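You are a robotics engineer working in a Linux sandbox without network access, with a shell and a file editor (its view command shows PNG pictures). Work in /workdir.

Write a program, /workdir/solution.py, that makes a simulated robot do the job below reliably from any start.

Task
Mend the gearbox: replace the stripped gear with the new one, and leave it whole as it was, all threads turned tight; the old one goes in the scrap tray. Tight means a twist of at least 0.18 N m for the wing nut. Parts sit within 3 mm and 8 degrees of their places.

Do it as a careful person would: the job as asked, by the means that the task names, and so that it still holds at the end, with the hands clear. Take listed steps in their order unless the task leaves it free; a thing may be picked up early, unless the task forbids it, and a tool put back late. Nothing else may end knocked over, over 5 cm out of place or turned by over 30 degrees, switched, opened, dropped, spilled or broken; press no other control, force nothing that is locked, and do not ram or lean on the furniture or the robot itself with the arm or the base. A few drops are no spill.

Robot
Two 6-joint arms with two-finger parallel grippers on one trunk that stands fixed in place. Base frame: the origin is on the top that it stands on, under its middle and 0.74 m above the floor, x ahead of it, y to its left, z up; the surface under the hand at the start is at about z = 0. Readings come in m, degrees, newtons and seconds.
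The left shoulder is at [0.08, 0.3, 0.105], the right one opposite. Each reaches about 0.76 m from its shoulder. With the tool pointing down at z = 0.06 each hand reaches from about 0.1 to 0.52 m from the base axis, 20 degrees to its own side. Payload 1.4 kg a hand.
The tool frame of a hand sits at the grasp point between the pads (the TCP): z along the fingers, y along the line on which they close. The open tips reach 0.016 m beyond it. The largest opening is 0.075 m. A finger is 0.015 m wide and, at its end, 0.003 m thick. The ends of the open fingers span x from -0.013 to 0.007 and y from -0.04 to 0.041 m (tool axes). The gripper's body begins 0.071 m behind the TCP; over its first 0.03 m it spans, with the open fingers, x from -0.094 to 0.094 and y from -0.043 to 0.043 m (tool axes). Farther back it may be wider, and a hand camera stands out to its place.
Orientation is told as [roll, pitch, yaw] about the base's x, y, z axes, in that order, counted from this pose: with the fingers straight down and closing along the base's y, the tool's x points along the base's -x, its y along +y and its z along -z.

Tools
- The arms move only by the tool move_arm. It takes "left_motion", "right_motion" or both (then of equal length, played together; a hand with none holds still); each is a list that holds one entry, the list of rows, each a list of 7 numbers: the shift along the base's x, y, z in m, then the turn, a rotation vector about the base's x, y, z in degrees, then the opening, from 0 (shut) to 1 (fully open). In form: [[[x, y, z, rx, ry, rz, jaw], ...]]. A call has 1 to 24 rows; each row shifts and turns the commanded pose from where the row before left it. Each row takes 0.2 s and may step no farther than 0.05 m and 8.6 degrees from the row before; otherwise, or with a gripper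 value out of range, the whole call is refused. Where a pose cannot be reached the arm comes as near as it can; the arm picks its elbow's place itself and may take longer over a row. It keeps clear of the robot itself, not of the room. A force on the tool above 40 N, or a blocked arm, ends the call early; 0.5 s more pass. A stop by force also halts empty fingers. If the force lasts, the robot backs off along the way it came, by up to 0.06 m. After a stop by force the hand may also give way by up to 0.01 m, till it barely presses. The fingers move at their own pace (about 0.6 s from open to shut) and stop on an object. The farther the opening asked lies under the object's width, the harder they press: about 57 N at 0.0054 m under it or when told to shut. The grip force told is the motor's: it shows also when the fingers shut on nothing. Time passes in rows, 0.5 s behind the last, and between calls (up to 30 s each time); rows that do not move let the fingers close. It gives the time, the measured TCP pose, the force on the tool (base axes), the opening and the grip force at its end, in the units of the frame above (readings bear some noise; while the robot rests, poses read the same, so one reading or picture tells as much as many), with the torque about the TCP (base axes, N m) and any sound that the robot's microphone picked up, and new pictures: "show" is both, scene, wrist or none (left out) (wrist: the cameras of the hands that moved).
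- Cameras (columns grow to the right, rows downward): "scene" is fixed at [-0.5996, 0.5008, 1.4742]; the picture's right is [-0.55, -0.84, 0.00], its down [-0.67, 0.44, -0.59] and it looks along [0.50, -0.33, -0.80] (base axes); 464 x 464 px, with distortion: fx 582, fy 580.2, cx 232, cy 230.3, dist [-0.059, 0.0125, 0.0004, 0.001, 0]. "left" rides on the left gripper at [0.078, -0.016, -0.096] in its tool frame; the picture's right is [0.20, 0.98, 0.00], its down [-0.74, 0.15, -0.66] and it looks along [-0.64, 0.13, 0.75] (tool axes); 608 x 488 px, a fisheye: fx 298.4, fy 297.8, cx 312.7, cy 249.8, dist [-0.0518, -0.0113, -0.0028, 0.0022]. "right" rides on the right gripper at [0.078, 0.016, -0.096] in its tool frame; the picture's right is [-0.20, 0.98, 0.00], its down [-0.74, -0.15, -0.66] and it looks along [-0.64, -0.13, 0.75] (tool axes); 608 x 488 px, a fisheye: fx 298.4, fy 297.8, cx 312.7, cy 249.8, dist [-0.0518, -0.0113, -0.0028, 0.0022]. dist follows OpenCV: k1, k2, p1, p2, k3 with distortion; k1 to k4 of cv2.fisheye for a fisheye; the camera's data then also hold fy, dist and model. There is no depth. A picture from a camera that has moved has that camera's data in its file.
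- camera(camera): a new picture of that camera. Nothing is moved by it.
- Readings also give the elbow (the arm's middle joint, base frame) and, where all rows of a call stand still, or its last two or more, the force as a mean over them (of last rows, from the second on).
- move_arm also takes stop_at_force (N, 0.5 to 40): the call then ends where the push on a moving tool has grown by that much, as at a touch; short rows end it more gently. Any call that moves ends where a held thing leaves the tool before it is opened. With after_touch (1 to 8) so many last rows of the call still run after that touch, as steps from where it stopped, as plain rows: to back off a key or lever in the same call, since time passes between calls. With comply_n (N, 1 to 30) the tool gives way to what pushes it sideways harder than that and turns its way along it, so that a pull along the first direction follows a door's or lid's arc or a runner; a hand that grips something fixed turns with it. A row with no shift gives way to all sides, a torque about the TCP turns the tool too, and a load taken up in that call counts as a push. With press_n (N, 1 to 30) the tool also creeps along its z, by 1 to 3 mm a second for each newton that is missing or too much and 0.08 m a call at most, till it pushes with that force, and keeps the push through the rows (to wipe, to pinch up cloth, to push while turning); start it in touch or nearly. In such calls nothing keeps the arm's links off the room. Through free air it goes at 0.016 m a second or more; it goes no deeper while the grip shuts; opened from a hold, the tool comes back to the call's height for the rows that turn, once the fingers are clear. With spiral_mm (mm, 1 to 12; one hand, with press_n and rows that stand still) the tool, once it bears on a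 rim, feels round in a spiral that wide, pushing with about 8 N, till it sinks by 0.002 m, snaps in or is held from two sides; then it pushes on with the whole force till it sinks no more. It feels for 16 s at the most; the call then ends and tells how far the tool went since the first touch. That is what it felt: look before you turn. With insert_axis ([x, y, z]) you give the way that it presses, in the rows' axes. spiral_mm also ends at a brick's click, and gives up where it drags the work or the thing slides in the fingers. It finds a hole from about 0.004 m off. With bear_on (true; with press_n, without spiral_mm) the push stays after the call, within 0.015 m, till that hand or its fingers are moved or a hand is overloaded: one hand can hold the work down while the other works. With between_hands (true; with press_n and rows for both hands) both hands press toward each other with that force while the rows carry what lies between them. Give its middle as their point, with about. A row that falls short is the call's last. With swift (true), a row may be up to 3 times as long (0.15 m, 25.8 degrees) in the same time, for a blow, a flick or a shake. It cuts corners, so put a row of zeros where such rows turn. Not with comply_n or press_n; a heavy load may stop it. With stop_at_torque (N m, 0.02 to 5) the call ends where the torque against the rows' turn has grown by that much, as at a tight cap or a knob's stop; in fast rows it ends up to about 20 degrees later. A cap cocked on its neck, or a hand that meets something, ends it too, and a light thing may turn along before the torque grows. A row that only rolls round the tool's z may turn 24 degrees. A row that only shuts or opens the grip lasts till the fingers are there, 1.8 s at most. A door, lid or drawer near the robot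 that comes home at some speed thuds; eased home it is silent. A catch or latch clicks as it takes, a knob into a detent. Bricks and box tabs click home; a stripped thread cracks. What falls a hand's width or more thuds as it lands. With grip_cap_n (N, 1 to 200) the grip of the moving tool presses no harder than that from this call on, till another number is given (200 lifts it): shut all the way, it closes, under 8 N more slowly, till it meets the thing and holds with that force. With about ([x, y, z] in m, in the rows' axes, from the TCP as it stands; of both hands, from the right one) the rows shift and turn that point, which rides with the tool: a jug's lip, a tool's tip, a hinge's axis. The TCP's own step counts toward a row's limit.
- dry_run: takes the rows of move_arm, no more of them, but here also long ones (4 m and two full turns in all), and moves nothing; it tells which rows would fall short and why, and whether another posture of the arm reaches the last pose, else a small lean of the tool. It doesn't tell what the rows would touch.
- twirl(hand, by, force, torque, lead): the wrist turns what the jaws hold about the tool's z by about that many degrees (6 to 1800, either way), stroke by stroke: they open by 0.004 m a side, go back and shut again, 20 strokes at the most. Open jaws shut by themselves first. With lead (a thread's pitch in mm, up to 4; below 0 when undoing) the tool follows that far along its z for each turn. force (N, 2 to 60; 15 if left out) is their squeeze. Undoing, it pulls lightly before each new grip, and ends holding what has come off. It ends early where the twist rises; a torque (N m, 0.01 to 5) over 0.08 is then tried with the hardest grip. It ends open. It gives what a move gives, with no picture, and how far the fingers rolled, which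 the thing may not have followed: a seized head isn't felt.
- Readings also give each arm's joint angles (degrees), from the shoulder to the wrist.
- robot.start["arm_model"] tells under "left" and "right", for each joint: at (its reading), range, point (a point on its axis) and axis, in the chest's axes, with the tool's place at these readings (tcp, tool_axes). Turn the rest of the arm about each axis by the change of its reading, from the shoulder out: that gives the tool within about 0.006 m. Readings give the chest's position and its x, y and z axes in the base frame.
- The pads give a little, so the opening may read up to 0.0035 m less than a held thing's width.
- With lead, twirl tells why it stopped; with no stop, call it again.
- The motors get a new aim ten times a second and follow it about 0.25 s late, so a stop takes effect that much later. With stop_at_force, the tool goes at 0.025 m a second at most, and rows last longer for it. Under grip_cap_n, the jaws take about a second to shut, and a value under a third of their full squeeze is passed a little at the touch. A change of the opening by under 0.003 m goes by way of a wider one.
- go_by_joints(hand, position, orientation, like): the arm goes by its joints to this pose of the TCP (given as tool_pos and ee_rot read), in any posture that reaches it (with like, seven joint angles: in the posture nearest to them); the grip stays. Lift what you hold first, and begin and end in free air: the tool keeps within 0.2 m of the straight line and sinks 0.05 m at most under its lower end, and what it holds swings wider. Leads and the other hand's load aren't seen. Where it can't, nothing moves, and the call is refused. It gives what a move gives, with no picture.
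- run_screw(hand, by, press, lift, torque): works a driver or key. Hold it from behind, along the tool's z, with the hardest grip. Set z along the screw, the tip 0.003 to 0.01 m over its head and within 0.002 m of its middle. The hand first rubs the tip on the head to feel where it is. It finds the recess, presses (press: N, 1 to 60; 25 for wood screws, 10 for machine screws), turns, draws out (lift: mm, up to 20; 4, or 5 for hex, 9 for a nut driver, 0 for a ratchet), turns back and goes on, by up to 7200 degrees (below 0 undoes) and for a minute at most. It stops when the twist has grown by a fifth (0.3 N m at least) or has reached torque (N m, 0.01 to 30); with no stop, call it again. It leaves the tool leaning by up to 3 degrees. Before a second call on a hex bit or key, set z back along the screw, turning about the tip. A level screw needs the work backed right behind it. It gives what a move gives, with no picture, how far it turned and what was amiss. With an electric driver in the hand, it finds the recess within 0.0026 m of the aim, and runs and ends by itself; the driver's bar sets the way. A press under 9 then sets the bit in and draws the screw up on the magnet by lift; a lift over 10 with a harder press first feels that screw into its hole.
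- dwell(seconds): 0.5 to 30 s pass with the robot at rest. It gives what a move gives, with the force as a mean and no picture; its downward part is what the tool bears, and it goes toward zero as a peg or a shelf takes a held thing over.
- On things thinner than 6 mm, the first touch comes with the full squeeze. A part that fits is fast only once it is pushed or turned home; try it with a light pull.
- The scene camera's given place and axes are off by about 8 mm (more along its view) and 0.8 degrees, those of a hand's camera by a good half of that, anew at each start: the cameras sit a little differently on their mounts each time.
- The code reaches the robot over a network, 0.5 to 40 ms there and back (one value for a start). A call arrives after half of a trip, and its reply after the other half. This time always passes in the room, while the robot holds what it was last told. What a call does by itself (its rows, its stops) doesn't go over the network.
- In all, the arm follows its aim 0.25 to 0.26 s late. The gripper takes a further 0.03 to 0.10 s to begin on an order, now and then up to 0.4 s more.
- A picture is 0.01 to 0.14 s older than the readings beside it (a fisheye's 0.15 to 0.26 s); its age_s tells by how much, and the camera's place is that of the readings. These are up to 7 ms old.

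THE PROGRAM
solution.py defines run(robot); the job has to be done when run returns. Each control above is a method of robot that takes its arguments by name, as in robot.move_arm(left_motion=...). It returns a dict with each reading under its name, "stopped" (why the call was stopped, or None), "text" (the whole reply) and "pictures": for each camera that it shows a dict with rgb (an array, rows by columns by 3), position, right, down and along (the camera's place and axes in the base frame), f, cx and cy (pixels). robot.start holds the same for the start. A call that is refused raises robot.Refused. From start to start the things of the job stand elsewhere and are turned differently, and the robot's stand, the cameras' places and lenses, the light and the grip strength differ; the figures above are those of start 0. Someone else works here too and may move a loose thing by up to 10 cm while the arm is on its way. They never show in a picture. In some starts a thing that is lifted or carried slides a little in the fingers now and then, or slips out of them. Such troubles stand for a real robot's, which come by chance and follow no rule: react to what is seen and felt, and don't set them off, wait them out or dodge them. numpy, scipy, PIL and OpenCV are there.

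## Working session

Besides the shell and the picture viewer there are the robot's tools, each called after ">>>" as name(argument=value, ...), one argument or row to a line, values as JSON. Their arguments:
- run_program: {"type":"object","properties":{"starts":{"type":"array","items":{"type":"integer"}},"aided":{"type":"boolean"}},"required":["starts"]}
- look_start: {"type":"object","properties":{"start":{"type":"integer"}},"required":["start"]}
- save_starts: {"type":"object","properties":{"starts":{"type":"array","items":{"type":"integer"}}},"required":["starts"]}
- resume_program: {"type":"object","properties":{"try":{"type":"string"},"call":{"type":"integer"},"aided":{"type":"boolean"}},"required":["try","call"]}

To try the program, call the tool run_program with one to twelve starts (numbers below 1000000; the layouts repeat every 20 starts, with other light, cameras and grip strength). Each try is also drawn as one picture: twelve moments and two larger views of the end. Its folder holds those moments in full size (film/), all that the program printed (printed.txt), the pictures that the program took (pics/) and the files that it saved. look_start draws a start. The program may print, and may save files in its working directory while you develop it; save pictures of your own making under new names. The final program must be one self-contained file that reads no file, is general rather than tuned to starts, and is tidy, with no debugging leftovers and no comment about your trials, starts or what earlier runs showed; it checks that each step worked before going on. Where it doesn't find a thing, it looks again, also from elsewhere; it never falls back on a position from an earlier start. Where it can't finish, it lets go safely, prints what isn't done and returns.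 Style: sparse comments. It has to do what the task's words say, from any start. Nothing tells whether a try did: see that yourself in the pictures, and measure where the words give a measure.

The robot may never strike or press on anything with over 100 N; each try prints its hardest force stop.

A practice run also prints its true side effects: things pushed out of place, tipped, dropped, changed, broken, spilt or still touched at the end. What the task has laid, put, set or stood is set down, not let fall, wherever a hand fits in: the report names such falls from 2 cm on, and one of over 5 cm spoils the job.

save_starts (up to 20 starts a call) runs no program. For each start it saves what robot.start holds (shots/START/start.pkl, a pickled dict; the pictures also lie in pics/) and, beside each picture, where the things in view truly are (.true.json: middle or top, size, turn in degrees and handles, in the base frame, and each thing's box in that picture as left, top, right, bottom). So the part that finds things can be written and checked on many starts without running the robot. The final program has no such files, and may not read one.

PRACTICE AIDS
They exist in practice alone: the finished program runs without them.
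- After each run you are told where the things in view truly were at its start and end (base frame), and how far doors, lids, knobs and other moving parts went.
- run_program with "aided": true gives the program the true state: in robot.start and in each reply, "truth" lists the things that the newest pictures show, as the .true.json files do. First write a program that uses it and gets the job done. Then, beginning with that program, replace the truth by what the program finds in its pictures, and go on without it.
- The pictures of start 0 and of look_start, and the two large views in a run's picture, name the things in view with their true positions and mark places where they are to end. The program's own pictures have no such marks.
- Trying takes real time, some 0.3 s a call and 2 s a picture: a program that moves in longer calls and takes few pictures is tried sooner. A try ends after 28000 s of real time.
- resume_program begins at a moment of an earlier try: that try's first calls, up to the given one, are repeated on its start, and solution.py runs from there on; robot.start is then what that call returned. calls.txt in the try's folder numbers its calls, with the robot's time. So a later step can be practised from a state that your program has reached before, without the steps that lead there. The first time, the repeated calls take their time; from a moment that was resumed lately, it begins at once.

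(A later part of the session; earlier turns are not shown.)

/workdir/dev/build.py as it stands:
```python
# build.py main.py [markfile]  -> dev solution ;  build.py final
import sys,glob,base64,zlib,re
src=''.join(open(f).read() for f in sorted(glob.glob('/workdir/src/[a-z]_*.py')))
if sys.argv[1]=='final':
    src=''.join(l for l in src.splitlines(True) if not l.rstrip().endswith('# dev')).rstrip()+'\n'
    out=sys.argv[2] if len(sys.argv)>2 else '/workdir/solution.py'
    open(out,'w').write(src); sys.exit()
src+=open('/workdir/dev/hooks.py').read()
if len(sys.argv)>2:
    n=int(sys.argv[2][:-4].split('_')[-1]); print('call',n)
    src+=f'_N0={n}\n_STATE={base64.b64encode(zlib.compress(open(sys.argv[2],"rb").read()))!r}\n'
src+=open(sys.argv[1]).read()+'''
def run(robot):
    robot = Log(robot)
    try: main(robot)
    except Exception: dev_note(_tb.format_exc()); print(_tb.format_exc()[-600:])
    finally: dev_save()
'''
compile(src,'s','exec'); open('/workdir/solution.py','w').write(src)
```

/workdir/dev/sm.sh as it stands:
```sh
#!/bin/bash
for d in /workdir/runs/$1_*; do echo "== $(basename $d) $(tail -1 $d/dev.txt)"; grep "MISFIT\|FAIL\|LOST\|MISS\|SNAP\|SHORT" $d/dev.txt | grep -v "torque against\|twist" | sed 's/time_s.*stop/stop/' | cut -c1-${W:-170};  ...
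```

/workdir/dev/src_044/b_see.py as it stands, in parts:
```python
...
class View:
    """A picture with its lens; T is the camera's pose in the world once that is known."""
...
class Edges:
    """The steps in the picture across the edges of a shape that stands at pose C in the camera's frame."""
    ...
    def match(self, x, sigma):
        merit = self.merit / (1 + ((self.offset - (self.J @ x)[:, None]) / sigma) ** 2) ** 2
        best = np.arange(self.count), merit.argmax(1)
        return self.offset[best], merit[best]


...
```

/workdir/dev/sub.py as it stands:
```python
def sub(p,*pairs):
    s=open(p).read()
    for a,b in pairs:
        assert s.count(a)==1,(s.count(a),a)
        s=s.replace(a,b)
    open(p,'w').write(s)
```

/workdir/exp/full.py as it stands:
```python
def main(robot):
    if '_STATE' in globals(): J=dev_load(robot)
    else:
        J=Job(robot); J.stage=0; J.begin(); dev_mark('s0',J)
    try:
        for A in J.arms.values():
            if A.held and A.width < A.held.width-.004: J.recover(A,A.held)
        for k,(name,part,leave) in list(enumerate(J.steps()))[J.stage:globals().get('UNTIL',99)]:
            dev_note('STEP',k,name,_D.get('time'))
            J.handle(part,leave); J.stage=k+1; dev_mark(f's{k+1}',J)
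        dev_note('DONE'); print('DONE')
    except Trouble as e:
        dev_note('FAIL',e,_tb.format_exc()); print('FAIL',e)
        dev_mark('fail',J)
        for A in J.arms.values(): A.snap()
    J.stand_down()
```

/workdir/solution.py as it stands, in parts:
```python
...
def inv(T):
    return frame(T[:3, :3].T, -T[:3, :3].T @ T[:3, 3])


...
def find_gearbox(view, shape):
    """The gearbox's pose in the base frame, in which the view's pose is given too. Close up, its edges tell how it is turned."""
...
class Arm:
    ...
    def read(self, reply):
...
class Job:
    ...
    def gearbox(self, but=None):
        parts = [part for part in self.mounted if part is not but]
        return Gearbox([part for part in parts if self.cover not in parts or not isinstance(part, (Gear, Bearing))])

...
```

```bash
cd /workdir && cat src/b_see.py; grep -n "\.cov\b" dev/*.py | head
```

```text
# ---------------------------------------------------------------- pictures

class View:
    """A picture with its lens; T is the camera's pose in the world once that is known."""

    def __init__(self, data):
        self.rgb = np.ascontiguousarray(data['rgb'])
        R = Rotation.from_matrix(np.array([data['right'], data['down'], data['along']], float).T).as_matrix()
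        self.T = frame(R, data['position'])
        self.f = np.array([data['f'], data.get('fy', data['f'])])
        self.c = np.array([data['cx'], data['cy']], float)
        self.k = np.r_[data.get('dist', []), np.zeros(5)]
        self.fisheye = data.get('model') == 'fisheye'
        h, w = self.rgb.shape[:2]
        self.blind, self.busy = np.ones((h, w), np.uint8), None
        self.blind[4:-4, 4:-4] = 0
        if self.fisheye:
            v, u = np.mgrid[:h, :w]
            self.blind[np.hypot(u - w / 2, v - h / 2) > w / 2 - 14] = 1
        self.smooth = cv2.GaussianBlur(self.rgb.astype(np.float32), (0, 0), .6)
        self.tones = self.smooth @ np.array([[1 / 3, .5, .7], [1 / 3, .5, -.7], [1 / 3, -1, 0]], np.float32)

    def pixels(self, X):
        """Pixels of points given in the camera's frame."""
        k = self.k
        if self.fisheye:
            r = np.hypot(X[..., 0], X[..., 1]) + 1e-12
            t = np.minimum(np.arctan2(r, X[..., 2]), 1.5)
            t2 = t * t
            m = X[..., :2] * (t * (1 + t2 * (k[0] + t2 * (k[1] + t2 * (k[2] + t2 * k[3])))) / r)[..., None]
        else:
            z = np.maximum(X[..., 2], 1e-3)
            x, y = X[..., 0] / z, X[..., 1] / z
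            r2 = np.minimum(x * x + y * y, 1.5)
            g = 1 + r2 * (k[0] + r2 * (k[1] + r2 * k[4]))
            m = np.stack([x * g + 2 * k[2] * x * y + k[3] * (r2 + 2 * x * x),
                          y * g + k[2] * (r2 + 2 * y * y) + 2 * k[3] * x * y], -1)
        return m * self.f + self.c

    def project(self, X):
        return self.pixels(apply(inv(self.T), X))

    def sample(self, image, uv):
        flat = uv.reshape(-1, 2).astype(np.float32)
        rows = np.resize(flat, (len(flat) // 1024 + 1, 1024, 2))
        out = cv2.remap(image, rows, None, cv2.INTER_LINEAR, borderMode=cv2.BORDER_REPLICATE)
        return out.reshape(-1, *image.shape[2:])[:len(flat)].reshape(*uv.shape[:-1], *image.shape[2:])

    def shows(self, uv):
        h, w = self.blind.shape
        return self.blind[np.clip(uv[..., 1], 0, h - 1).astype(int), np.clip(uv[..., 0], 0, w - 1).astype(int)] == 0

    def block(self, X, grow=3):
        """Blinds the picture behind the convex body with these corners, given in the camera's frame."""
        hull = cv2.convexHull(self.pixels(filled(X)).round().astype(np.int32))
        cv2.fillConvexPoly(self.blind, hull, 1)
        cv2.polylines(self.blind, [hull], True, 1, 2 * grow)


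def segment(a, b, step=.001, sense=None):
    a, b = np.array(a, float), np.array(b, float)
    n = max(6, int(norm(b - a) / step))
    return a + (b - a) * (np.arange(n)[:, None] + .5) / n, np.tile((b - a) / norm(b - a), (n, 1)), sense


def outline(corners, step=.001, sense=None):
    return [segment(a, b, step, sense) for a, b in zip(corners, np.roll(corners, -1, 0))]


def slab(box, bottom, top, eye, sense):
    """The silhouette of a flat box."""
    (x0, x1), (y0, y1) = box
    rim, out = np.array([(x0, y0), (x1, y0), (x1, y1), (x0, y1)]), []
    for a, b in zip(rim, np.roll(rim, -1, 0)):
        z = bottom if np.array([b[1] - a[1], a[0] - b[0]]) @ (eye[:2] - a) > 0 else top
        out.append(segment([*a, z], [*b, z], .002, sense))
    return out


def circle(r, z, at=(0, 0), step=.0008, sense=None, arc=(0, 360)):
    a = np.linspace(*arc, max(16, int((arc[1] - arc[0]) * DEG * r / step)), endpoint=False) * DEG
    return np.c_[at[0] + r * np.cos(a), at[1] + r * np.sin(a), z + 0 * a], np.c_[-np.sin(a), np.cos(a), 0 * a], sense


def moved(curves, T):
    return [(apply(T, X), D @ T[:3, :3].T, sense) for X, D, sense in curves]


class Drum:
    """A cylinder about the z axis of frame T."""

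    def __init__(self, r, z0, z1, T=np.eye(4)):
        self.r, self.z0, self.z1, self.T = r, z0, z1, T

    def gap(self, X):
        x, y, z = apply(inv(self.T), X).T
        return np.max([np.hypot(x, y) - self.r, self.z0 - z, z - self.z1], 0).min()

    def hides(self, eye, X, margin):
        o = apply(inv(self.T), eye)
        d = apply(inv(self.T), X) - o
        dz = np.where(np.abs(d[:, 2]) < 1e-9, 1e-9, d[:, 2])
        a, b = (self.z0 - margin - o[2]) / dz, (self.z1 + margin - o[2]) / dz
        lo, hi = np.maximum(np.minimum(a, b), 0), np.minimum(np.maximum(a, b), 1)
        P = o + d * np.clip(-(d[:, :2] @ o[:2]) / ((d[:, :2] ** 2).sum(1) + 1e-12), lo, hi)[:, None]
        return (lo < hi) & (np.hypot(P[:, 0], P[:, 1]) < self.r + margin)

    def sides(self, eye, step=.001, sense=None):
        o = apply(inv(self.T), eye)
        ratio = self.r / np.hypot(o[0], o[1])
        out = []
        for s in (1, -1) if abs(ratio) < .98 else ():
            a = np.arctan2(o[1], o[0]) + s * np.arccos(ratio)
            ends = [[self.r * np.cos(a), self.r * np.sin(a), z] for z in (self.z0, self.z1)]
            out.append(segment(*ends[::s], step, sense))
        return moved(out, self.T)


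class Block:
    """The convex hull of some corners."""

    def __init__(self, corners):
        self.faces = ConvexHull(corners).equations

    def gap(self, X):
        return (X @ self.faces[:, :3].T + self.faces[:, 3]).max(1).min()

    def hides(self, eye, X, margin):
        normals = self.faces[:, :3]
        rate = (X - eye) @ normals.T
        rate = np.where(np.abs(rate) < 1e-12, 1e-12, rate)
        t = (margin - normals @ eye - self.faces[:, 3]) / rate
        return np.maximum(np.where(rate < 0, t, 0).max(1), 0) < np.minimum(np.where(rate > 0, t, 1).min(1), 1)


class Placed:
    """A shape at pose T."""

    def __init__(self, shape, T):
        self.shape, self.T = shape, T

    def curves(self, eye):
        return moved(self.shape.curves(apply(inv(self.T), eye)), self.T)

    def gap(self, X):
        X = apply(inv(self.T), X)
        return min(solid.gap(X) for solid in self.shape.solids)

    def hides(self, eye, X, margin):
        eye, X = apply(inv(self.T), eye), apply(inv(self.T), X)
        return np.any([solid.hides(eye, X, margin) for solid in self.shape.solids], 0)


def corners(xs, ys, zs):
    return np.array([[x, y, z] for x in xs for y in ys for z in zs], float)


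def filled(X):
    """Points along all the lines between these corners."""
    t = np.linspace(0, .5, 5)[:, None, None, None]
    return (X[:, None] * t + X[None] * (1 - t)).reshape(-1, 3)


class Edges:
    """The steps in the picture across the edges of a shape that stands at pose C in the camera's frame."""
    POOL = 5

    def __init__(self, view, shape, C, reach, others=()):
        curves = shape.curves(inv(C)[:3, 3])
        X, D = np.vstack([c[0] for c in curves]), np.vstack([c[1] for c in curves])
        curve = np.concatenate([np.full(len(c[0]), i) for i, c in enumerate(curves)])
        Xc = apply(C, X)
        uv = view.pixels(Xc)
        ok = view.shows(uv)
        for solid, margin in [(Placed(shape, C), -.0003), *((other, .0005) for other in others)]:
            ok[ok] = ~solid.hides(np.zeros(3), Xc[ok], margin)
        run = np.cumsum(np.r_[True, (curve[1:] != curve[:-1]) | (ok[1:] != ok[:-1])])[ok]
        X, D, Xc, uv, curve = X[ok], D[ok], Xc[ok], uv[ok], curve[ok]
        half = self.POOL // 2
        keep = np.arange(half, len(X) - half)
        keep = keep[run[keep - half] == run[keep + half]][::half]
        self.count = len(keep)
        if not self.count:
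            return
        along = view.pixels(apply(C, X + D * 1e-4)) - uv
        normal = np.c_[along[:, 1], -along[:, 0]] / (np.linalg.norm(along, axis=1)[:, None] + 1e-12)
        ds = .5 if reach < 7 else 1.
        s = np.arange(-reach - 2, reach + 2.1, ds)
        tones = uniform_filter1d(view.sample(view.tones, uv[:, None] + s[:, None] * normal[:, None]), self.POOL, 0)[keep]
        slope = gaussian_filter1d(tones, .7 / ds, axis=1, order=1, mode='nearest') / ds
        step = np.linalg.norm(slope, axis=2)
        self.X, self.uv, self.normal, self.curve = X[keep], uv[keep], normal[keep], curve[keep]
        for i, (_, _, sense) in enumerate(curves):
            if sense is not None:
                step[self.curve == i] = np.maximum(slope[self.curve == i] @ np.float32(sense), 0)
        a, b, c = step[:, :-2], step[:, 1:-1], step[:, 2:]
        self.offset = s[1:-1] + ds * np.clip(.5 * (a - c) / np.minimum(a - 2 * b + c, -1e-9), -.5, .5)
        peak = np.where((b > a) & (b >= c) & (np.abs(s[1:-1]) <= reach), b, 0) / (tones[:, 1:-1, 0] + 25)
        self.merit = peak ** 2 / (peak ** 2 + .02 ** 2) * np.sqrt(peak / (peak.max(1, keepdims=True) + 1e-9))
        rate = np.stack([((view.pixels(Xc[keep] + e * 1e-5) - self.uv) * self.normal).sum(1) for e in C[:3, :3].T], 1)
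        self.J = np.c_[rate, np.cross(self.X, rate)] / 1e-5

    def match(self, x, sigma):
        merit = self.merit / (1 + ((self.offset - (self.J @ x)[:, None]) / sigma) ** 2) ** 2
        best = np.arange(self.count), merit.argmax(1)
        return self.offset[best], merit[best]


class Fit:
    """Pulls a shape onto the picture's edges. In the camera's frame, C0 and cov tell where it is expected
    and others are what may hide it."""

    def __init__(self, view, shape, C0, cov, others=(), sigmas=(4, 2, 1.2, 1.2), start=None):
        prior = np.linalg.inv(cov)
        self.C, self.score, self.count, self.cov = C0 if start is None else start, 0., 0, cov
        for sigma in sigmas:
            edges = self.edges = Edges(view, shape, self.C, int(2 * sigma + 2), others)
            if edges.count < 6:
                self.score = 0.
                return
            x, x0 = np.zeros(6), log(inv(C0) @ self.C)
            for _ in range(6):
                offset, weight = edges.match(x, sigma)
                weight = weight * .3 / max(1, sigma / 2) ** 2
                self.info = edges.J.T @ (edges.J * weight[:, None])
                x = np.linalg.solve(self.info + prior, edges.J.T @ (weight * offset) - prior @ x0)
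            self.C = self.C @ exp(x)
            self.merit = edges.match(x, 1.2)[1]
            self.score, self.count = self.merit.mean(), edges.count
        self.cov = np.linalg.inv(self.info + prior)


dev/final_034.py:370:        self.C, self.score, self.count, self.cov = C0 if start is None else start, 0., 0, cov
dev/final_034.py:385:        self.cov = np.linalg.inv(self.info + prior)
dev/final_044.py:374:        self.C, self.score, self.count, self.cov = C0 if start is None else start, 0., 0, cov
dev/final_044.py:389:        self.cov = np.linalg.inv(self.info + prior)
```

```bash
cd /workdir && python - <<'E'
exec(open('dev/sub.py').read())
sub('src/b_see.py',
("self.C, self.score, self.count, self.cov = C0 if start is None else start, 0., 0, cov","self.C, self.score, self.count = C0 if start is None else start, 0., 0"),
("""            edges = self.edges = Edges(view, shape, self.C, int(2 * sigma + 2), others)
""","""            edges = Edges(view, shape, self.C, int(2 * sigma + 2), others)
            self.edges = edges  # dev
"""),
("""            self.merit = edges.match(x, 1.2)[1]
            self.score, self.count = self.merit.mean(), edges.count
        self.cov = np.linalg.inv(self.info + prior)
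""","""            self.merit = edges.match(x, 1.2)[1]  # dev
            self.score, self.count = edges.match(x, 1.2)[1].mean(), edges.count
"""))
E
python dev/build.py final && rm -rf dev/src_044 && cp -r src dev/src_044 && cp solution.py dev/final_044.py && grep -n "\.merit\|\.cov\b\|\.edges" solution.py; python -c "
import importlib.util as u; s=u.spec_from_file_location('s','solution.py'); m=u.module_from_spec(s); s.loader.exec_module(m)
import pickle; S=pickle.load(open('shots/1003/start.pkl','rb'))
class R: start=S
J=m.Job(R); print(m.find_gearbox(m.View(S['pictures']['scene']),J.gearbox()).round(3))"; rm -rf __pycache__
```

```text
358:        self.merit = peak ** 2 / (peak ** 2 + .02 ** 2) * np.sqrt(peak / (peak.max(1, keepdims=True) + 1e-9))
363:        merit = self.merit / (1 + ((self.offset - (self.J @ x)[:, None]) / sigma) ** 2) ** 2
[[ 1.    -0.014  0.     0.385]
 [ 0.014  1.     0.     0.088]
 [ 0.     0.     1.     0.   ]
 [ 0.     0.     0.     1.   ]]
```

>>> run_program(
  starts=[182,183,184,185,186,187,188,189,190,191,194,197],
)

```text
start 182: the program ran to its end; ended at 986 s after 544 calls; force stops 0; side effects: none; picture: runs/044_start182/film.png
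truly, at the start (base frame, m): new gear middle [0.371, 0.293, 0.018], turned 7.0 degrees; gearbox cover middle [0.31, 0.1, 0.072], turned -90.0 degrees; wing nut middle [0.31, 0.173, 0.073], turned -90.0 degrees; wing nut middle [0.31, 0.027, 0.073], turned -90.0 degrees; spline cap middle [0.31, 0.1, 0.108], turned -90.0 degrees; scrap tray top [0.32, -0.22, 0.004], turned -90.0 degrees; scrap tray middle [0.32, -0.22, 0.015], turned -90.0 degrees; parts bin middle [0.665, -0.43, 0.063], turned -88.0 degrees; leaflet middle [0.617, 0.052, 0.133], turned -98.0 degrees
truly, at the end (base frame, m): gearbox cover middle [0.311, 0.1, 0.072], turned -90.0 degrees; wing nut middle [0.31, 0.173, 0.073], turned -89.0 degrees; wing nut middle [0.31, 0.027, 0.073], turned 93.0 degrees; spline cap middle [0.31, 0.1, 0.108], turned -89.0 degrees; stripped gear middle [0.324, -0.221, 0.022], turned -131.0 degrees; scrap tray top [0.32, -0.22, 0.004], turned -90.0 degrees; scrap tray middle [0.32, -0.22, 0.015], turned -90.0 degrees; parts bin middle [0.665, -0.43, 0.063], turned -88.0 degrees
The gearbox is mended.

start 183: the program ran to its end; ended at 970 s after 540 calls; force stops 0; side effects: none; picture: runs/044_start183/film.png
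truly, at the start (base frame, m): new gear middle [0.197, 0.381, 0.018], turned 158.0 degrees; gearbox cover middle [0.36, 0.1, 0.072], turned -90.0 degrees; wing nut middle [0.36, 0.173, 0.073], turned -90.0 degrees; wing nut middle [0.36, 0.027, 0.073], turned -90.0 degrees; spline cap middle [0.36, 0.1, 0.108], turned -90.0 degrees; scrap tray top [0.37, -0.22, 0.004], turned -90.0 degrees; scrap tray middle [0.37, -0.22, 0.015], turned -90.0 degrees; parts bin middle [0.715, -0.43, 0.063], turned -88.0 degrees; leaflet middle [0.668, -0.025, 0.133], turned -94.0 degrees
truly, at the end (base frame, m): gearbox cover middle [0.36, 0.1, 0.072], turned -90.0 degrees; wing nut middle [0.36, 0.173, 0.073], turned -88.0 degrees; wing nut middle [0.36, 0.027, 0.073], turned -128.0 degrees; spline cap middle [0.36, 0.1, 0.108], turned -90.0 degrees; stripped gear middle [0.379, -0.216, 0.022], turned -127.0 degrees; scrap tray top [0.37, -0.22, 0.004], turned -90.0 degrees; scrap tray middle [0.37, -0.22, 0.015], turned -90.0 degrees
The gearbox is mended.

start 184: the program ran to its end; ended at 1070 s after 597 calls; force stops 0; side effects: none; picture: runs/044_start184/film.png
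truly, at the start (base frame, m): new gear middle [0.166, 0.222, 0.018], turned 91.0 degrees; gearbox cover middle [0.31, -0.05, 0.072], turned -90.0 degrees; wing nut middle [0.31, 0.023, 0.073], turned -90.0 degrees; wing nut middle [0.31, -0.123, 0.073], turned -90.0 degrees; spline cap middle [0.31, -0.05, 0.108], turned -90.0 degrees; scrap tray top [0.32, -0.37, 0.004], turned -90.0 degrees; scrap tray middle [0.32, -0.37, 0.015], turned -90.0 degrees; leaflet middle [0.564, -0.121, 0.133], turned -86.0 degrees; parts bin middle [0.665, -0.58, 0.063], turned -88.0 degrees
truly, at the end (base frame, m): shaft bearing middle [0.31, -0.05, 0.075], turned -92.0 degrees; gearbox cover middle [0.311, -0.051, 0.072], turned -90.0 degrees; wing nut middle [0.31, 0.023, 0.073], turned 92.0 degrees; wing nut middle [0.31, -0.123, 0.073], turned -91.0 degrees; spline cap middle [0.31, -0.05, 0.108], turned -90.0 degrees; stripped gear middle [0.32, -0.371, 0.022], turned -150.0 degrees; scrap tray top [0.32, -0.37, 0.004], turned -90.0 degrees; scrap tray middle [0.32, -0.37, 0.015], turned -90.0 degrees; leaflet middle [0.564, -0.121, 0.133], turned -86.0 degrees
The gearbox is mended.

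start 185: the program ran to its end; ended at 1011 s after 559 calls; force stops 0; side effects: none; picture: runs/044_start185/film.png
truly, at the start (base frame, m): new gear middle [0.248, 0.303, 0.018], turned -165.0 degrees; gearbox cover middle [0.26, 0.1, 0.072], turned -90.0 degrees; wing nut middle [0.26, 0.173, 0.073], turned -90.0 degrees; wing nut middle [0.26, 0.027, 0.073], turned -90.0 degrees; spline cap middle [0.26, 0.1, 0.108], turned -90.0 degrees; scrap tray top [0.27, -0.22, 0.004], turned -90.0 degrees; scrap tray middle [0.27, -0.22, 0.015], turned -90.0 degrees; leaflet middle [0.57, 0.202, 0.133], turned -85.0 degrees; parts bin middle [0.615, -0.43, 0.063], turned -88.0 degrees
truly, at the end (base frame, m): gearbox cover middle [0.261, 0.101, 0.072], turned -90.0 degrees; wing nut middle [0.26, 0.173, 0.073], turned -91.0 degrees; wing nut middle [0.26, 0.027, 0.073], turned -98.0 degrees; spline cap middle [0.26, 0.1, 0.108], turned -92.0 degrees; stripped gear middle [0.274, -0.22, 0.022], turned -133.0 degrees; scrap tray top [0.27, -0.22, 0.004], turned -90.0 degrees; scrap tray middle [0.27, -0.22, 0.015], turned -90.0 degrees; leaflet middle [0.57, 0.202, 0.133], turned -85.0 degrees; parts bin middle [0.615, -0.43, 0.063], turned -88.0 degrees
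The gearbox is mended.

start 186: the program ran to its end; ended at 1048 s after 588 calls; force stops 0; side effects: none; picture: runs/044_start186/film.png
truly, at the start (base frame, m): new gear middle [0.265, 0.279, 0.018], turned -6.0 degrees; gearbox cover middle [0.26, 0.0, 0.072], turned -90.0 degrees; wing nut middle [0.26, 0.073, 0.073], turned -90.0 degrees; wing nut middle [0.26, -0.073, 0.073], turned -90.0 degrees; spline cap middle [0.26, 0.0, 0.108], turned -90.0 degrees; scrap tray top [0.27, -0.32, 0.004], turned -90.0 degrees; scrap tray middle [0.27, -0.32, 0.015], turned -90.0 degrees; leaflet middle [0.554, -0.058, 0.133], turned -87.0 degrees; parts bin middle [0.615, -0.53, 0.063], turned -88.0 degrees
truly, at the end (base frame, m): gearbox cover middle [0.26, 0.001, 0.072], turned -90.0 degrees; wing nut middle [0.26, 0.073, 0.073], turned -87.0 degrees; wing nut middle [0.26, -0.073, 0.073], turned -96.0 degrees; spline cap middle [0.26, 0.0, 0.108], turned -91.0 degrees; stripped gear middle [0.266, -0.32, 0.022], turned -152.0 degrees; scrap tray top [0.27, -0.32, 0.004], turned -90.0 degrees; scrap tray middle [0.27, -0.32, 0.015], turned -90.0 degrees; parts bin middle [0.615, -0.53, 0.063], turned -88.0 degrees; leaflet middle [0.554, -0.058, 0.133], turned -87.0 degrees
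The gearbox is mended.

start 187: the program ran to its end; ended at 1040 s after 566 calls; force stops 0; side effects: none; picture: runs/044_start187/film.png
truly, at the start (base frame, m): new gear middle [0.305, 0.205, 0.018], turned -171.0 degrees; gearbox cover middle [0.31, 0.0, 0.072], turned -90.0 degrees; wing nut middle [0.31, 0.073, 0.073], turned -90.0 degrees; wing nut middle [0.31, -0.073, 0.073], turned -90.0 degrees; spline cap middle [0.31, 0.0, 0.108], turned -90.0 degrees; scrap tray top [0.32, -0.32, 0.004], turned -90.0 degrees; scrap tray middle [0.32, -0.32, 0.015], turned -90.0 degrees; leaflet middle [0.596, -0.135, 0.133], turned -83.0 degrees; parts bin middle [0.665, -0.53, 0.063], turned -88.0 degrees
truly, at the end (base frame, m): shaft bearing middle [0.31, 0.0, 0.075], turned -90.0 degrees; gearbox cover middle [0.31, -0.001, 0.072], turned -90.0 degrees; wing nut middle [0.31, 0.073, 0.073], turned -86.0 degrees; wing nut middle [0.31, -0.073, 0.073], turned -88.0 degrees; spline cap middle [0.31, 0.0, 0.109], turned -90.0 degrees; stripped gear middle [0.321, -0.318, 0.022], turned -145.0 degrees; scrap tray top [0.32, -0.32, 0.004], turned -90.0 degrees; scrap tray middle [0.32, -0.32, 0.015], turned -90.0 degrees; leaflet middle [0.596, -0.135, 0.133], turned -83.0 degrees; parts bin middle [0.665, -0.53, 0.063], turned -88.0 degrees
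The gearbox is mended.

start 188: the program ran to its end; ended at 998 s after 555 calls; force stops 0; side effects: none; picture: runs/044_start188/film.png
truly, at the start (base frame, m): new gear middle [0.437, 0.369, 0.018], turned 110.0 degrees; gearbox cover middle [0.36, 0.1, 0.072], turned -90.0 degrees; wing nut middle [0.36, 0.173, 0.073], turned -90.0 degrees; wing nut middle [0.36, 0.027, 0.073], turned -90.0 degrees; spline cap middle [0.36, 0.1, 0.108], turned -90.0 degrees; scrap tray top [0.37, -0.22, 0.004], turned -90.0 degrees; scrap tray middle [0.37, -0.22, 0.015], turned -90.0 degrees; leaflet middle [0.685, 0.073, 0.133], turned -84.0 degrees; parts bin middle [0.715, -0.43, 0.063], turned -88.0 degrees
truly, at the end (base frame, m): gearbox cover middle [0.361, 0.1, 0.072], turned -90.0 degrees; wing nut middle [0.36, 0.173, 0.073], turned -83.0 degrees; wing nut middle [0.36, 0.027, 0.073], turned 136.0 degrees; spline cap middle [0.36, 0.1, 0.108], turned -90.0 degrees; stripped gear middle [0.377, -0.218, 0.022], turned -125.0 degrees; scrap tray top [0.37, -0.22, 0.004], turned -90.0 degrees; scrap tray middle [0.37, -0.22, 0.015], turned -90.0 degrees
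The gearbox is mended.

start 189: the program ran to its end; ended at 987 s after 557 calls; force stops 0; side effects: none; picture: runs/044_start189/film.png
truly, at the start (base frame, m): new gear middle [0.263, 0.416, 0.018], turned 9.0 degrees; gearbox cover middle [0.36, 0.1, 0.072], turned -90.0 degrees; wing nut middle [0.36, 0.173, 0.073], turned -90.0 degrees; wing nut middle [0.36, 0.027, 0.073], turned -90.0 degrees; spline cap middle [0.36, 0.1, 0.108], turned -90.0 degrees; scrap tray top [0.37, -0.22, 0.004], turned -90.0 degrees; scrap tray middle [0.37, -0.22, 0.015], turned -90.0 degrees; parts bin middle [0.715, -0.43, 0.063], turned -88.0 degrees; leaflet middle [0.659, -0.029, 0.133], turned -79.0 degrees
truly, at the end (base frame, m): gearbox cover middle [0.361, 0.1, 0.072], turned -90.0 degrees; wing nut middle [0.36, 0.173, 0.073], turned -84.0 degrees; wing nut middle [0.36, 0.027, 0.073], turned -92.0 degrees; spline cap middle [0.36, 0.1, 0.108], turned -89.0 degrees; stripped gear middle [0.376, -0.217, 0.022], turned -127.0 degrees; scrap tray top [0.37, -0.22, 0.004], turned -90.0 degrees; scrap tray middle [0.37, -0.22, 0.015], turned -90.0 degrees
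The gearbox is mended.

start 190: the program ran to its end; ended at 1034 s after 600 calls; force stops 0; side effects: none; picture: runs/044_start190/film.png
truly, at the start (base frame, m): new gear middle [0.26, 0.182, 0.018], turned 27.0 degrees; gearbox cover middle [0.31, -0.05, 0.072], turned -90.0 degrees; wing nut middle [0.31, 0.023, 0.073], turned -90.0 degrees; wing nut middle [0.31, -0.123, 0.073], turned -90.0 degrees; spline cap middle [0.31, -0.05, 0.108], turned -90.0 degrees; scrap tray top [0.32, -0.37, 0.004], turned -90.0 degrees; scrap tray middle [0.32, -0.37, 0.015], turned -90.0 degrees; leaflet middle [0.631, -0.196, 0.133], turned -102.0 degrees; parts bin middle [0.665, -0.58, 0.063], turned -88.0 degrees
truly, at the end (base frame, m): shaft bearing middle [0.31, -0.05, 0.075], turned -91.0 degrees; gearbox cover middle [0.31, -0.05, 0.072], turned -90.0 degrees; wing nut middle [0.31, 0.023, 0.073], turned -84.0 degrees; wing nut middle [0.31, -0.123, 0.073], turned -91.0 degrees; spline cap middle [0.31, -0.05, 0.108], turned -90.0 degrees; stripped gear middle [0.32, -0.371, 0.022], turned -148.0 degrees; scrap tray top [0.32, -0.37, 0.004], turned -90.0 degrees; scrap tray middle [0.32, -0.37, 0.015], turned -90.0 degrees; leaflet middle [0.631, -0.196, 0.133], turned -102.0 degrees; parts bin middle [0.665, -0.58, 0.063], turned -88.0 degrees
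The gearbox is mended.

start 191: the program ran to its end; ended at 1028 s after 559 calls; force stops 0; side effects: none; picture: runs/044_start191/film.png
truly, at the start (base frame, m): new gear middle [0.313, 0.246, 0.018], turned 108.0 degrees; gearbox cover middle [0.31, -0.05, 0.072], turned -90.0 degrees; wing nut middle [0.31, 0.023, 0.073], turned -90.0 degrees; wing nut middle [0.31, -0.123, 0.073], turned -90.0 degrees; spline cap middle [0.31, -0.05, 0.108], turned -90.0 degrees; scrap tray top [0.32, -0.37, 0.004], turned -90.0 degrees; scrap tray middle [0.32, -0.37, 0.015], turned -90.0 degrees; leaflet middle [0.605, -0.002, 0.133], turned -80.0 degrees; parts bin middle [0.665, -0.58, 0.063], turned -88.0 degrees
truly, at the end (base frame, m): shaft bearing middle [0.31, -0.05, 0.075], turned -90.0 degrees; gearbox cover middle [0.311, -0.051, 0.072], turned -90.0 degrees; wing nut middle [0.31, 0.023, 0.073], turned -84.0 degrees; wing nut middle [0.31, -0.123, 0.073], turned -95.0 degrees; spline cap middle [0.31, -0.05, 0.108], turned -90.0 degrees; stripped gear middle [0.321, -0.369, 0.022], turned -148.0 degrees; scrap tray top [0.32, -0.37, 0.004], turned -90.0 degrees; scrap tray middle [0.32, -0.37, 0.015], turned -90.0 degrees
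The gearbox is mended.

start 194: the program ran to its end; ended at 1024 s after 553 calls; force stops 0; side effects: none; picture: runs/044_start194/film.png
truly, at the start (base frame, m): new gear middle [0.271, 0.335, 0.018], turned -62.0 degrees; gearbox cover middle [0.26, 0.1, 0.072], turned -90.0 degrees; wing nut middle [0.26, 0.173, 0.073], turned -90.0 degrees; wing nut middle [0.26, 0.027, 0.073], turned -90.0 degrees; spline cap middle [0.26, 0.1, 0.108], turned -90.0 degrees; scrap tray top [0.27, -0.22, 0.004], turned -90.0 degrees; scrap tray middle [0.27, -0.22, 0.015], turned -90.0 degrees; parts bin middle [0.615, -0.43, 0.063], turned -88.0 degrees; leaflet middle [0.598, 0.065, 0.133], turned -81.0 degrees
truly, at the end (base frame, m): gearbox cover middle [0.261, 0.1, 0.072], turned -90.0 degrees; wing nut middle [0.26, 0.173, 0.073], turned -88.0 degrees; wing nut middle [0.26, 0.027, 0.073], turned -99.0 degrees; spline cap middle [0.26, 0.1, 0.108], turned -90.0 degrees; stripped gear middle [0.273, -0.218, 0.022], turned -132.0 degrees; scrap tray top [0.27, -0.22, 0.004], turned -90.0 degrees; scrap tray middle [0.27, -0.22, 0.015], turned -90.0 degrees; parts bin middle [0.615, -0.43, 0.063], turned -88.0 degrees
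The gearbox is mended.

start 197: the program ran to its end; ended at 1010 s after 563 calls; force stops 0; side effects: none; picture: runs/044_start197/film.png
truly, at the start (base frame, m): new gear middle [0.279, 0.184, 0.018], turned -111.0 degrees; gearbox cover middle [0.26, 0.0, 0.072], turned -90.0 degrees; wing nut middle [0.26, 0.073, 0.073], turned -90.0 degrees; wing nut middle [0.26, -0.073, 0.073], turned -90.0 degrees; spline cap middle [0.26, 0.0, 0.108], turned -90.0 degrees; scrap tray top [0.27, -0.32, 0.004], turned -90.0 degrees; scrap tray middle [0.27, -0.32, 0.015], turned -90.0 degrees; leaflet middle [0.565, 0.012, 0.133], turned -94.0 degrees; parts bin middle [0.615, -0.53, 0.063], turned -88.0 degrees
truly, at the end (base frame, m): shaft bearing middle [0.26, 0.0, 0.075], turned -90.0 degrees; gearbox cover middle [0.261, -0.001, 0.072], turned -90.0 degrees; wing nut middle [0.26, 0.073, 0.073], turned -90.0 degrees; wing nut middle [0.26, -0.073, 0.073], turned -97.0 degrees; spline cap middle [0.26, 0.0, 0.108], turned -88.0 degrees; stripped gear middle [0.269, -0.319, 0.022], turned -153.0 degrees; scrap tray top [0.27, -0.32, 0.004], turned -90.0 degrees; scrap tray middle [0.27, -0.32, 0.015], turned -90.0 degrees; parts bin middle [0.615, -0.53, 0.063], turned -88.0 degrees
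The gearbox is mended.
```

```bash
cd /workdir; ls runs/044_start190 runs/044_start190/pics | head -20; cat runs/044_start190/pics/$(ls runs/044_start190/pics | grep json | sed -n 20p); echo; for r in runs/044_*; do echo "$r $(awk '{print $4}' $r/calls.txt | sort | uniq -c | tr '\n' ' ' | tr -s ' ') | $(cat $r/printed.txt | tr '\n' ' ')"; done; python - <<'E'
import cv2,glob,numpy as np
ims=[]
for d in sorted(glob.glob('runs/044_*')):
    im=cv2.imread(sorted(glob.glob(d+'/film/*'))[-1])[:,120:520].copy()
    cv2.putText(im,d[-3:],(4,18),0,.6,(0,255,255),2); ims.append(im)
cv2.imwrite('/tmp/m.png',np.vstack([np.hstack(ims[i:i+4]) for i in (0,4,8)]))
E
```

```text
runs/044_start190:
calls.txt
film
film.png
pics
printed.txt
solution.py

runs/044_start190/pics:
000_left.json
000_left.png
000_right.json
000_right.png
000_scene.json
000_scene.png
003_right.json
003_right.png
004_right.json
004_right.png
007_right.json
{"position": [0.2333, 0.3444, 0.2338], "right": [-0.6979, 0.7161, 0.008], "down": [0.5045, 0.4837, 0.7152], "along": [0.5084, 0.5032, -0.6989], "f": 298.4, "cx": 312.7, "cy": 249.8, "fy": 297.8, "dist": [-0.0518, -0.0113, -0.0028, 0.0022], "model": "fisheye", "age_s": 0.214}
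runs/044_start182  101 camera 12 dry_run 2 go_by_joints 429 move_arm  | The gearbox is mended. 
runs/044_start183  103 camera 13 dry_run 2 go_by_joints 422 move_arm  | The gearbox is mended. 
runs/044_start184  108 camera 16 dry_run 2 go_by_joints 471 move_arm  | The gearbox is mended. 
runs/044_start185  101 camera 12 dry_run 2 go_by_joints 444 move_arm  | The gearbox is mended. 
runs/044_start186  102 camera 12 dry_run 2 go_by_joints 472 move_arm  | The gearbox is mended. 
runs/044_start187  102 camera 12 dry_run 2 go_by_joints 450 move_arm  | The gearbox is mended. 
runs/044_start188  101 camera 12 dry_run 2 go_by_joints 440 move_arm  | The gearbox is mended. 
runs/044_start189  104 camera 12 dry_run 2 go_by_joints 439 move_arm  | The gearbox is mended. 
runs/044_start190  104 camera 12 dry_run 2 go_by_joints 482 move_arm  | The gearbox is mended. 
runs/044_start191  102 camera 12 dry_run 2 go_by_joints 443 move_arm  | The gearbox is mended. 
runs/044_start194  101 camera 12 dry_run 2 go_by_joints 438 move_arm  | The gearbox is mended. 
runs/044_start197  102 camera 12 dry_run 2 go_by_joints 447 move_arm  | The gearbox is mended. 
```

View /tmp/m.png

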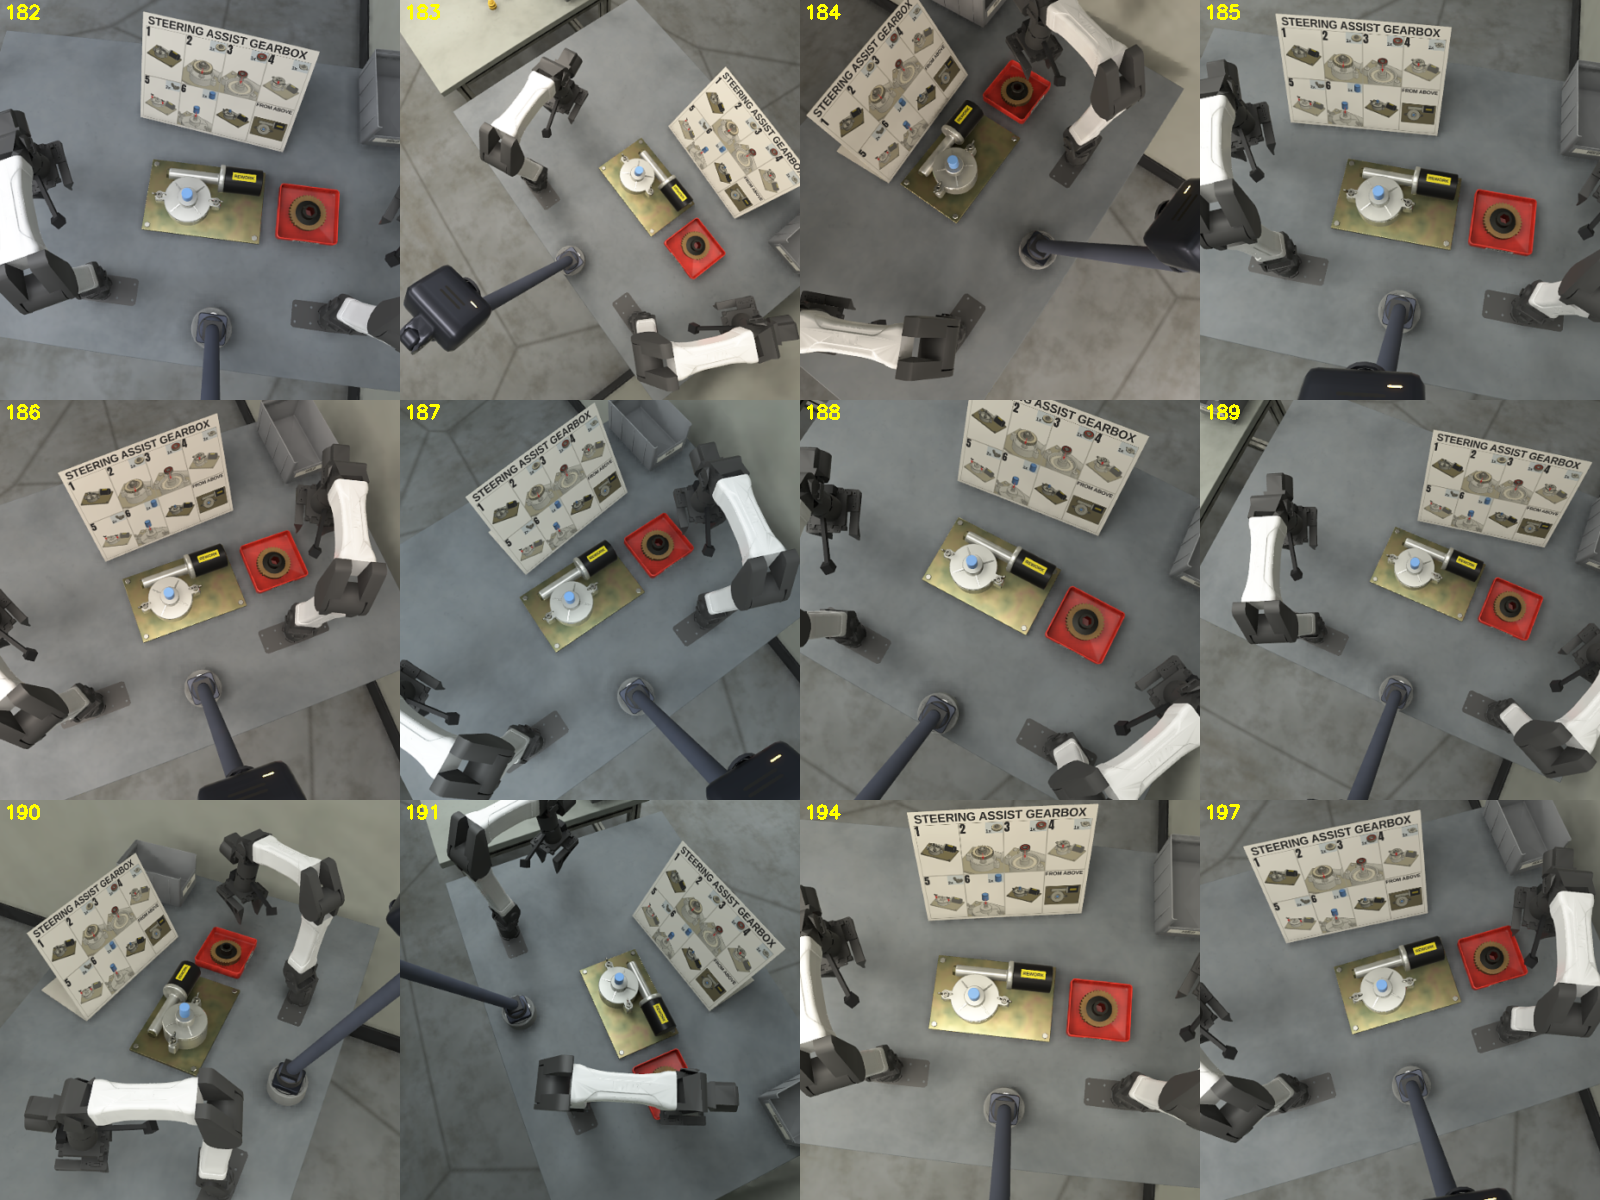

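```bash
cd /workdir && dev/sm.sh 041 | grep -v "SNAP\|torque grew" | cut -c1-150; for r in runs/041_*; do echo "$r: $(grep ' ENTER ' $r/dev.txt | sed 's/.*ENTER //' | awk -F'[][]' '{split($2,a," "); printf "%s:%s ", substr($1,1,3), a[3]}') $(grep -c OVERRULED $r/dev.txt) twist $(grep ' TIGHT ' $r/dev.txt | awk '$3>.379{printf "%s ",$3}')"; done; rm -rf runs/038_*/pics runs/039_*/pics; python dev/build.py exp/full.py
```

```text
== 041_start164 562 real 2246 sim 1019.1
== 041_start165 600 real 2351 sim 1060.7
296 SHORT stopped in row 7 (left hand): the held thing left the tool; the commanded pose is now the measured one
296 LOST bearing [-0.0896  0.5007  0.0513] bow: [0.0009, -0.3219, 0.3559]
== 041_start172 569 real 2197 sim 1015.2
== 041_start173 564 real 2125 sim 1027.7
== 041_start174 566 real 2194 sim 1029.4
== 041_start175 546 real 2068 sim 983.6
== 041_start176 567 real 2250 sim 1001.1
== 041_start177 430 real 1163 sim 548.2
423 FAIL the bearing is out of reach Traceback (most recent call last):
== 041_start178 559 real 2158 sim 1015.4
== 041_start179 543 real 2084 sim 980.7
== 041_start180 583 real 2306 sim 1039.9
219 SHORT stopped in row 14 (left hand): the held thing left the tool; the commanded pose is now the measured one
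219 LOST bearing [-0.1224  0.0963  0.0436] bow: [0.0529, -0.2962, 0.368]
== 041_start181 573 real 2116 sim 992.7
214 SHORT stopped in row 9 (left hand): the held thing left the tool; the commanded pose is now the measured one
214 LOST bearing [0.0501 0.1617 0.1207] 131, 0.3691]
251 SHORT stopped in row 15 (right hand): the held thing left the tool; the commanded pose is now the measured one
251 LOST stripped gear [0.0044 0.0031 0.193 ] elbow: [0.1569, -0.145, 0.3131]
runs/041_start164: new:111.3 bea:111.1 cov:112.3 cap:110.7  0 twist 0.42 0.47 
runs/041_start165: new:110.5 bea:109.1 cov:107.9 cap:109.6  1 twist 0.38 0.42 0.44 
runs/041_start172: new:111.4 bea:108.4 cov:109.2 cap:113.9  0 twist 0.4 0.38 
runs/041_start173: new:107.1 bea:111.1 cov:113.2 cap:112.7  0 twist 0.39 0.38 0.47 
runs/041_start174: new:110.3 bea:109.1 cov:108. cap:108.9  0 twist 0.41 0.44 
runs/041_start175: new:111.5 bea:109.4 cov:112.3 cap:109.6  0 twist 0.38 0.39 0.4 
runs/041_start176: new:110.2 bea:109.4 cov:113.6 cap:106.7  0 twist 0.45 0.4 
runs/041_start177: new:111.7  0 twist 
runs/041_start178: new:111. bea:109.8 cov:110.8 cap:109.6  0 twist 0.39 0.39 
runs/041_start179: new:113.2 bea:109.8 cov:112.8 cap:112.2  0 twist 0.38 0.44 0.44 
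runs/041_start180: new:111.4 bea:111.8 cov:111.4 cap:108.8  0 twist 0.4 0.43 
runs/041_start181: new:105.8 bea:108.2 cov:107.1 cap:110.4  0 twist 0.45 0.45 
```

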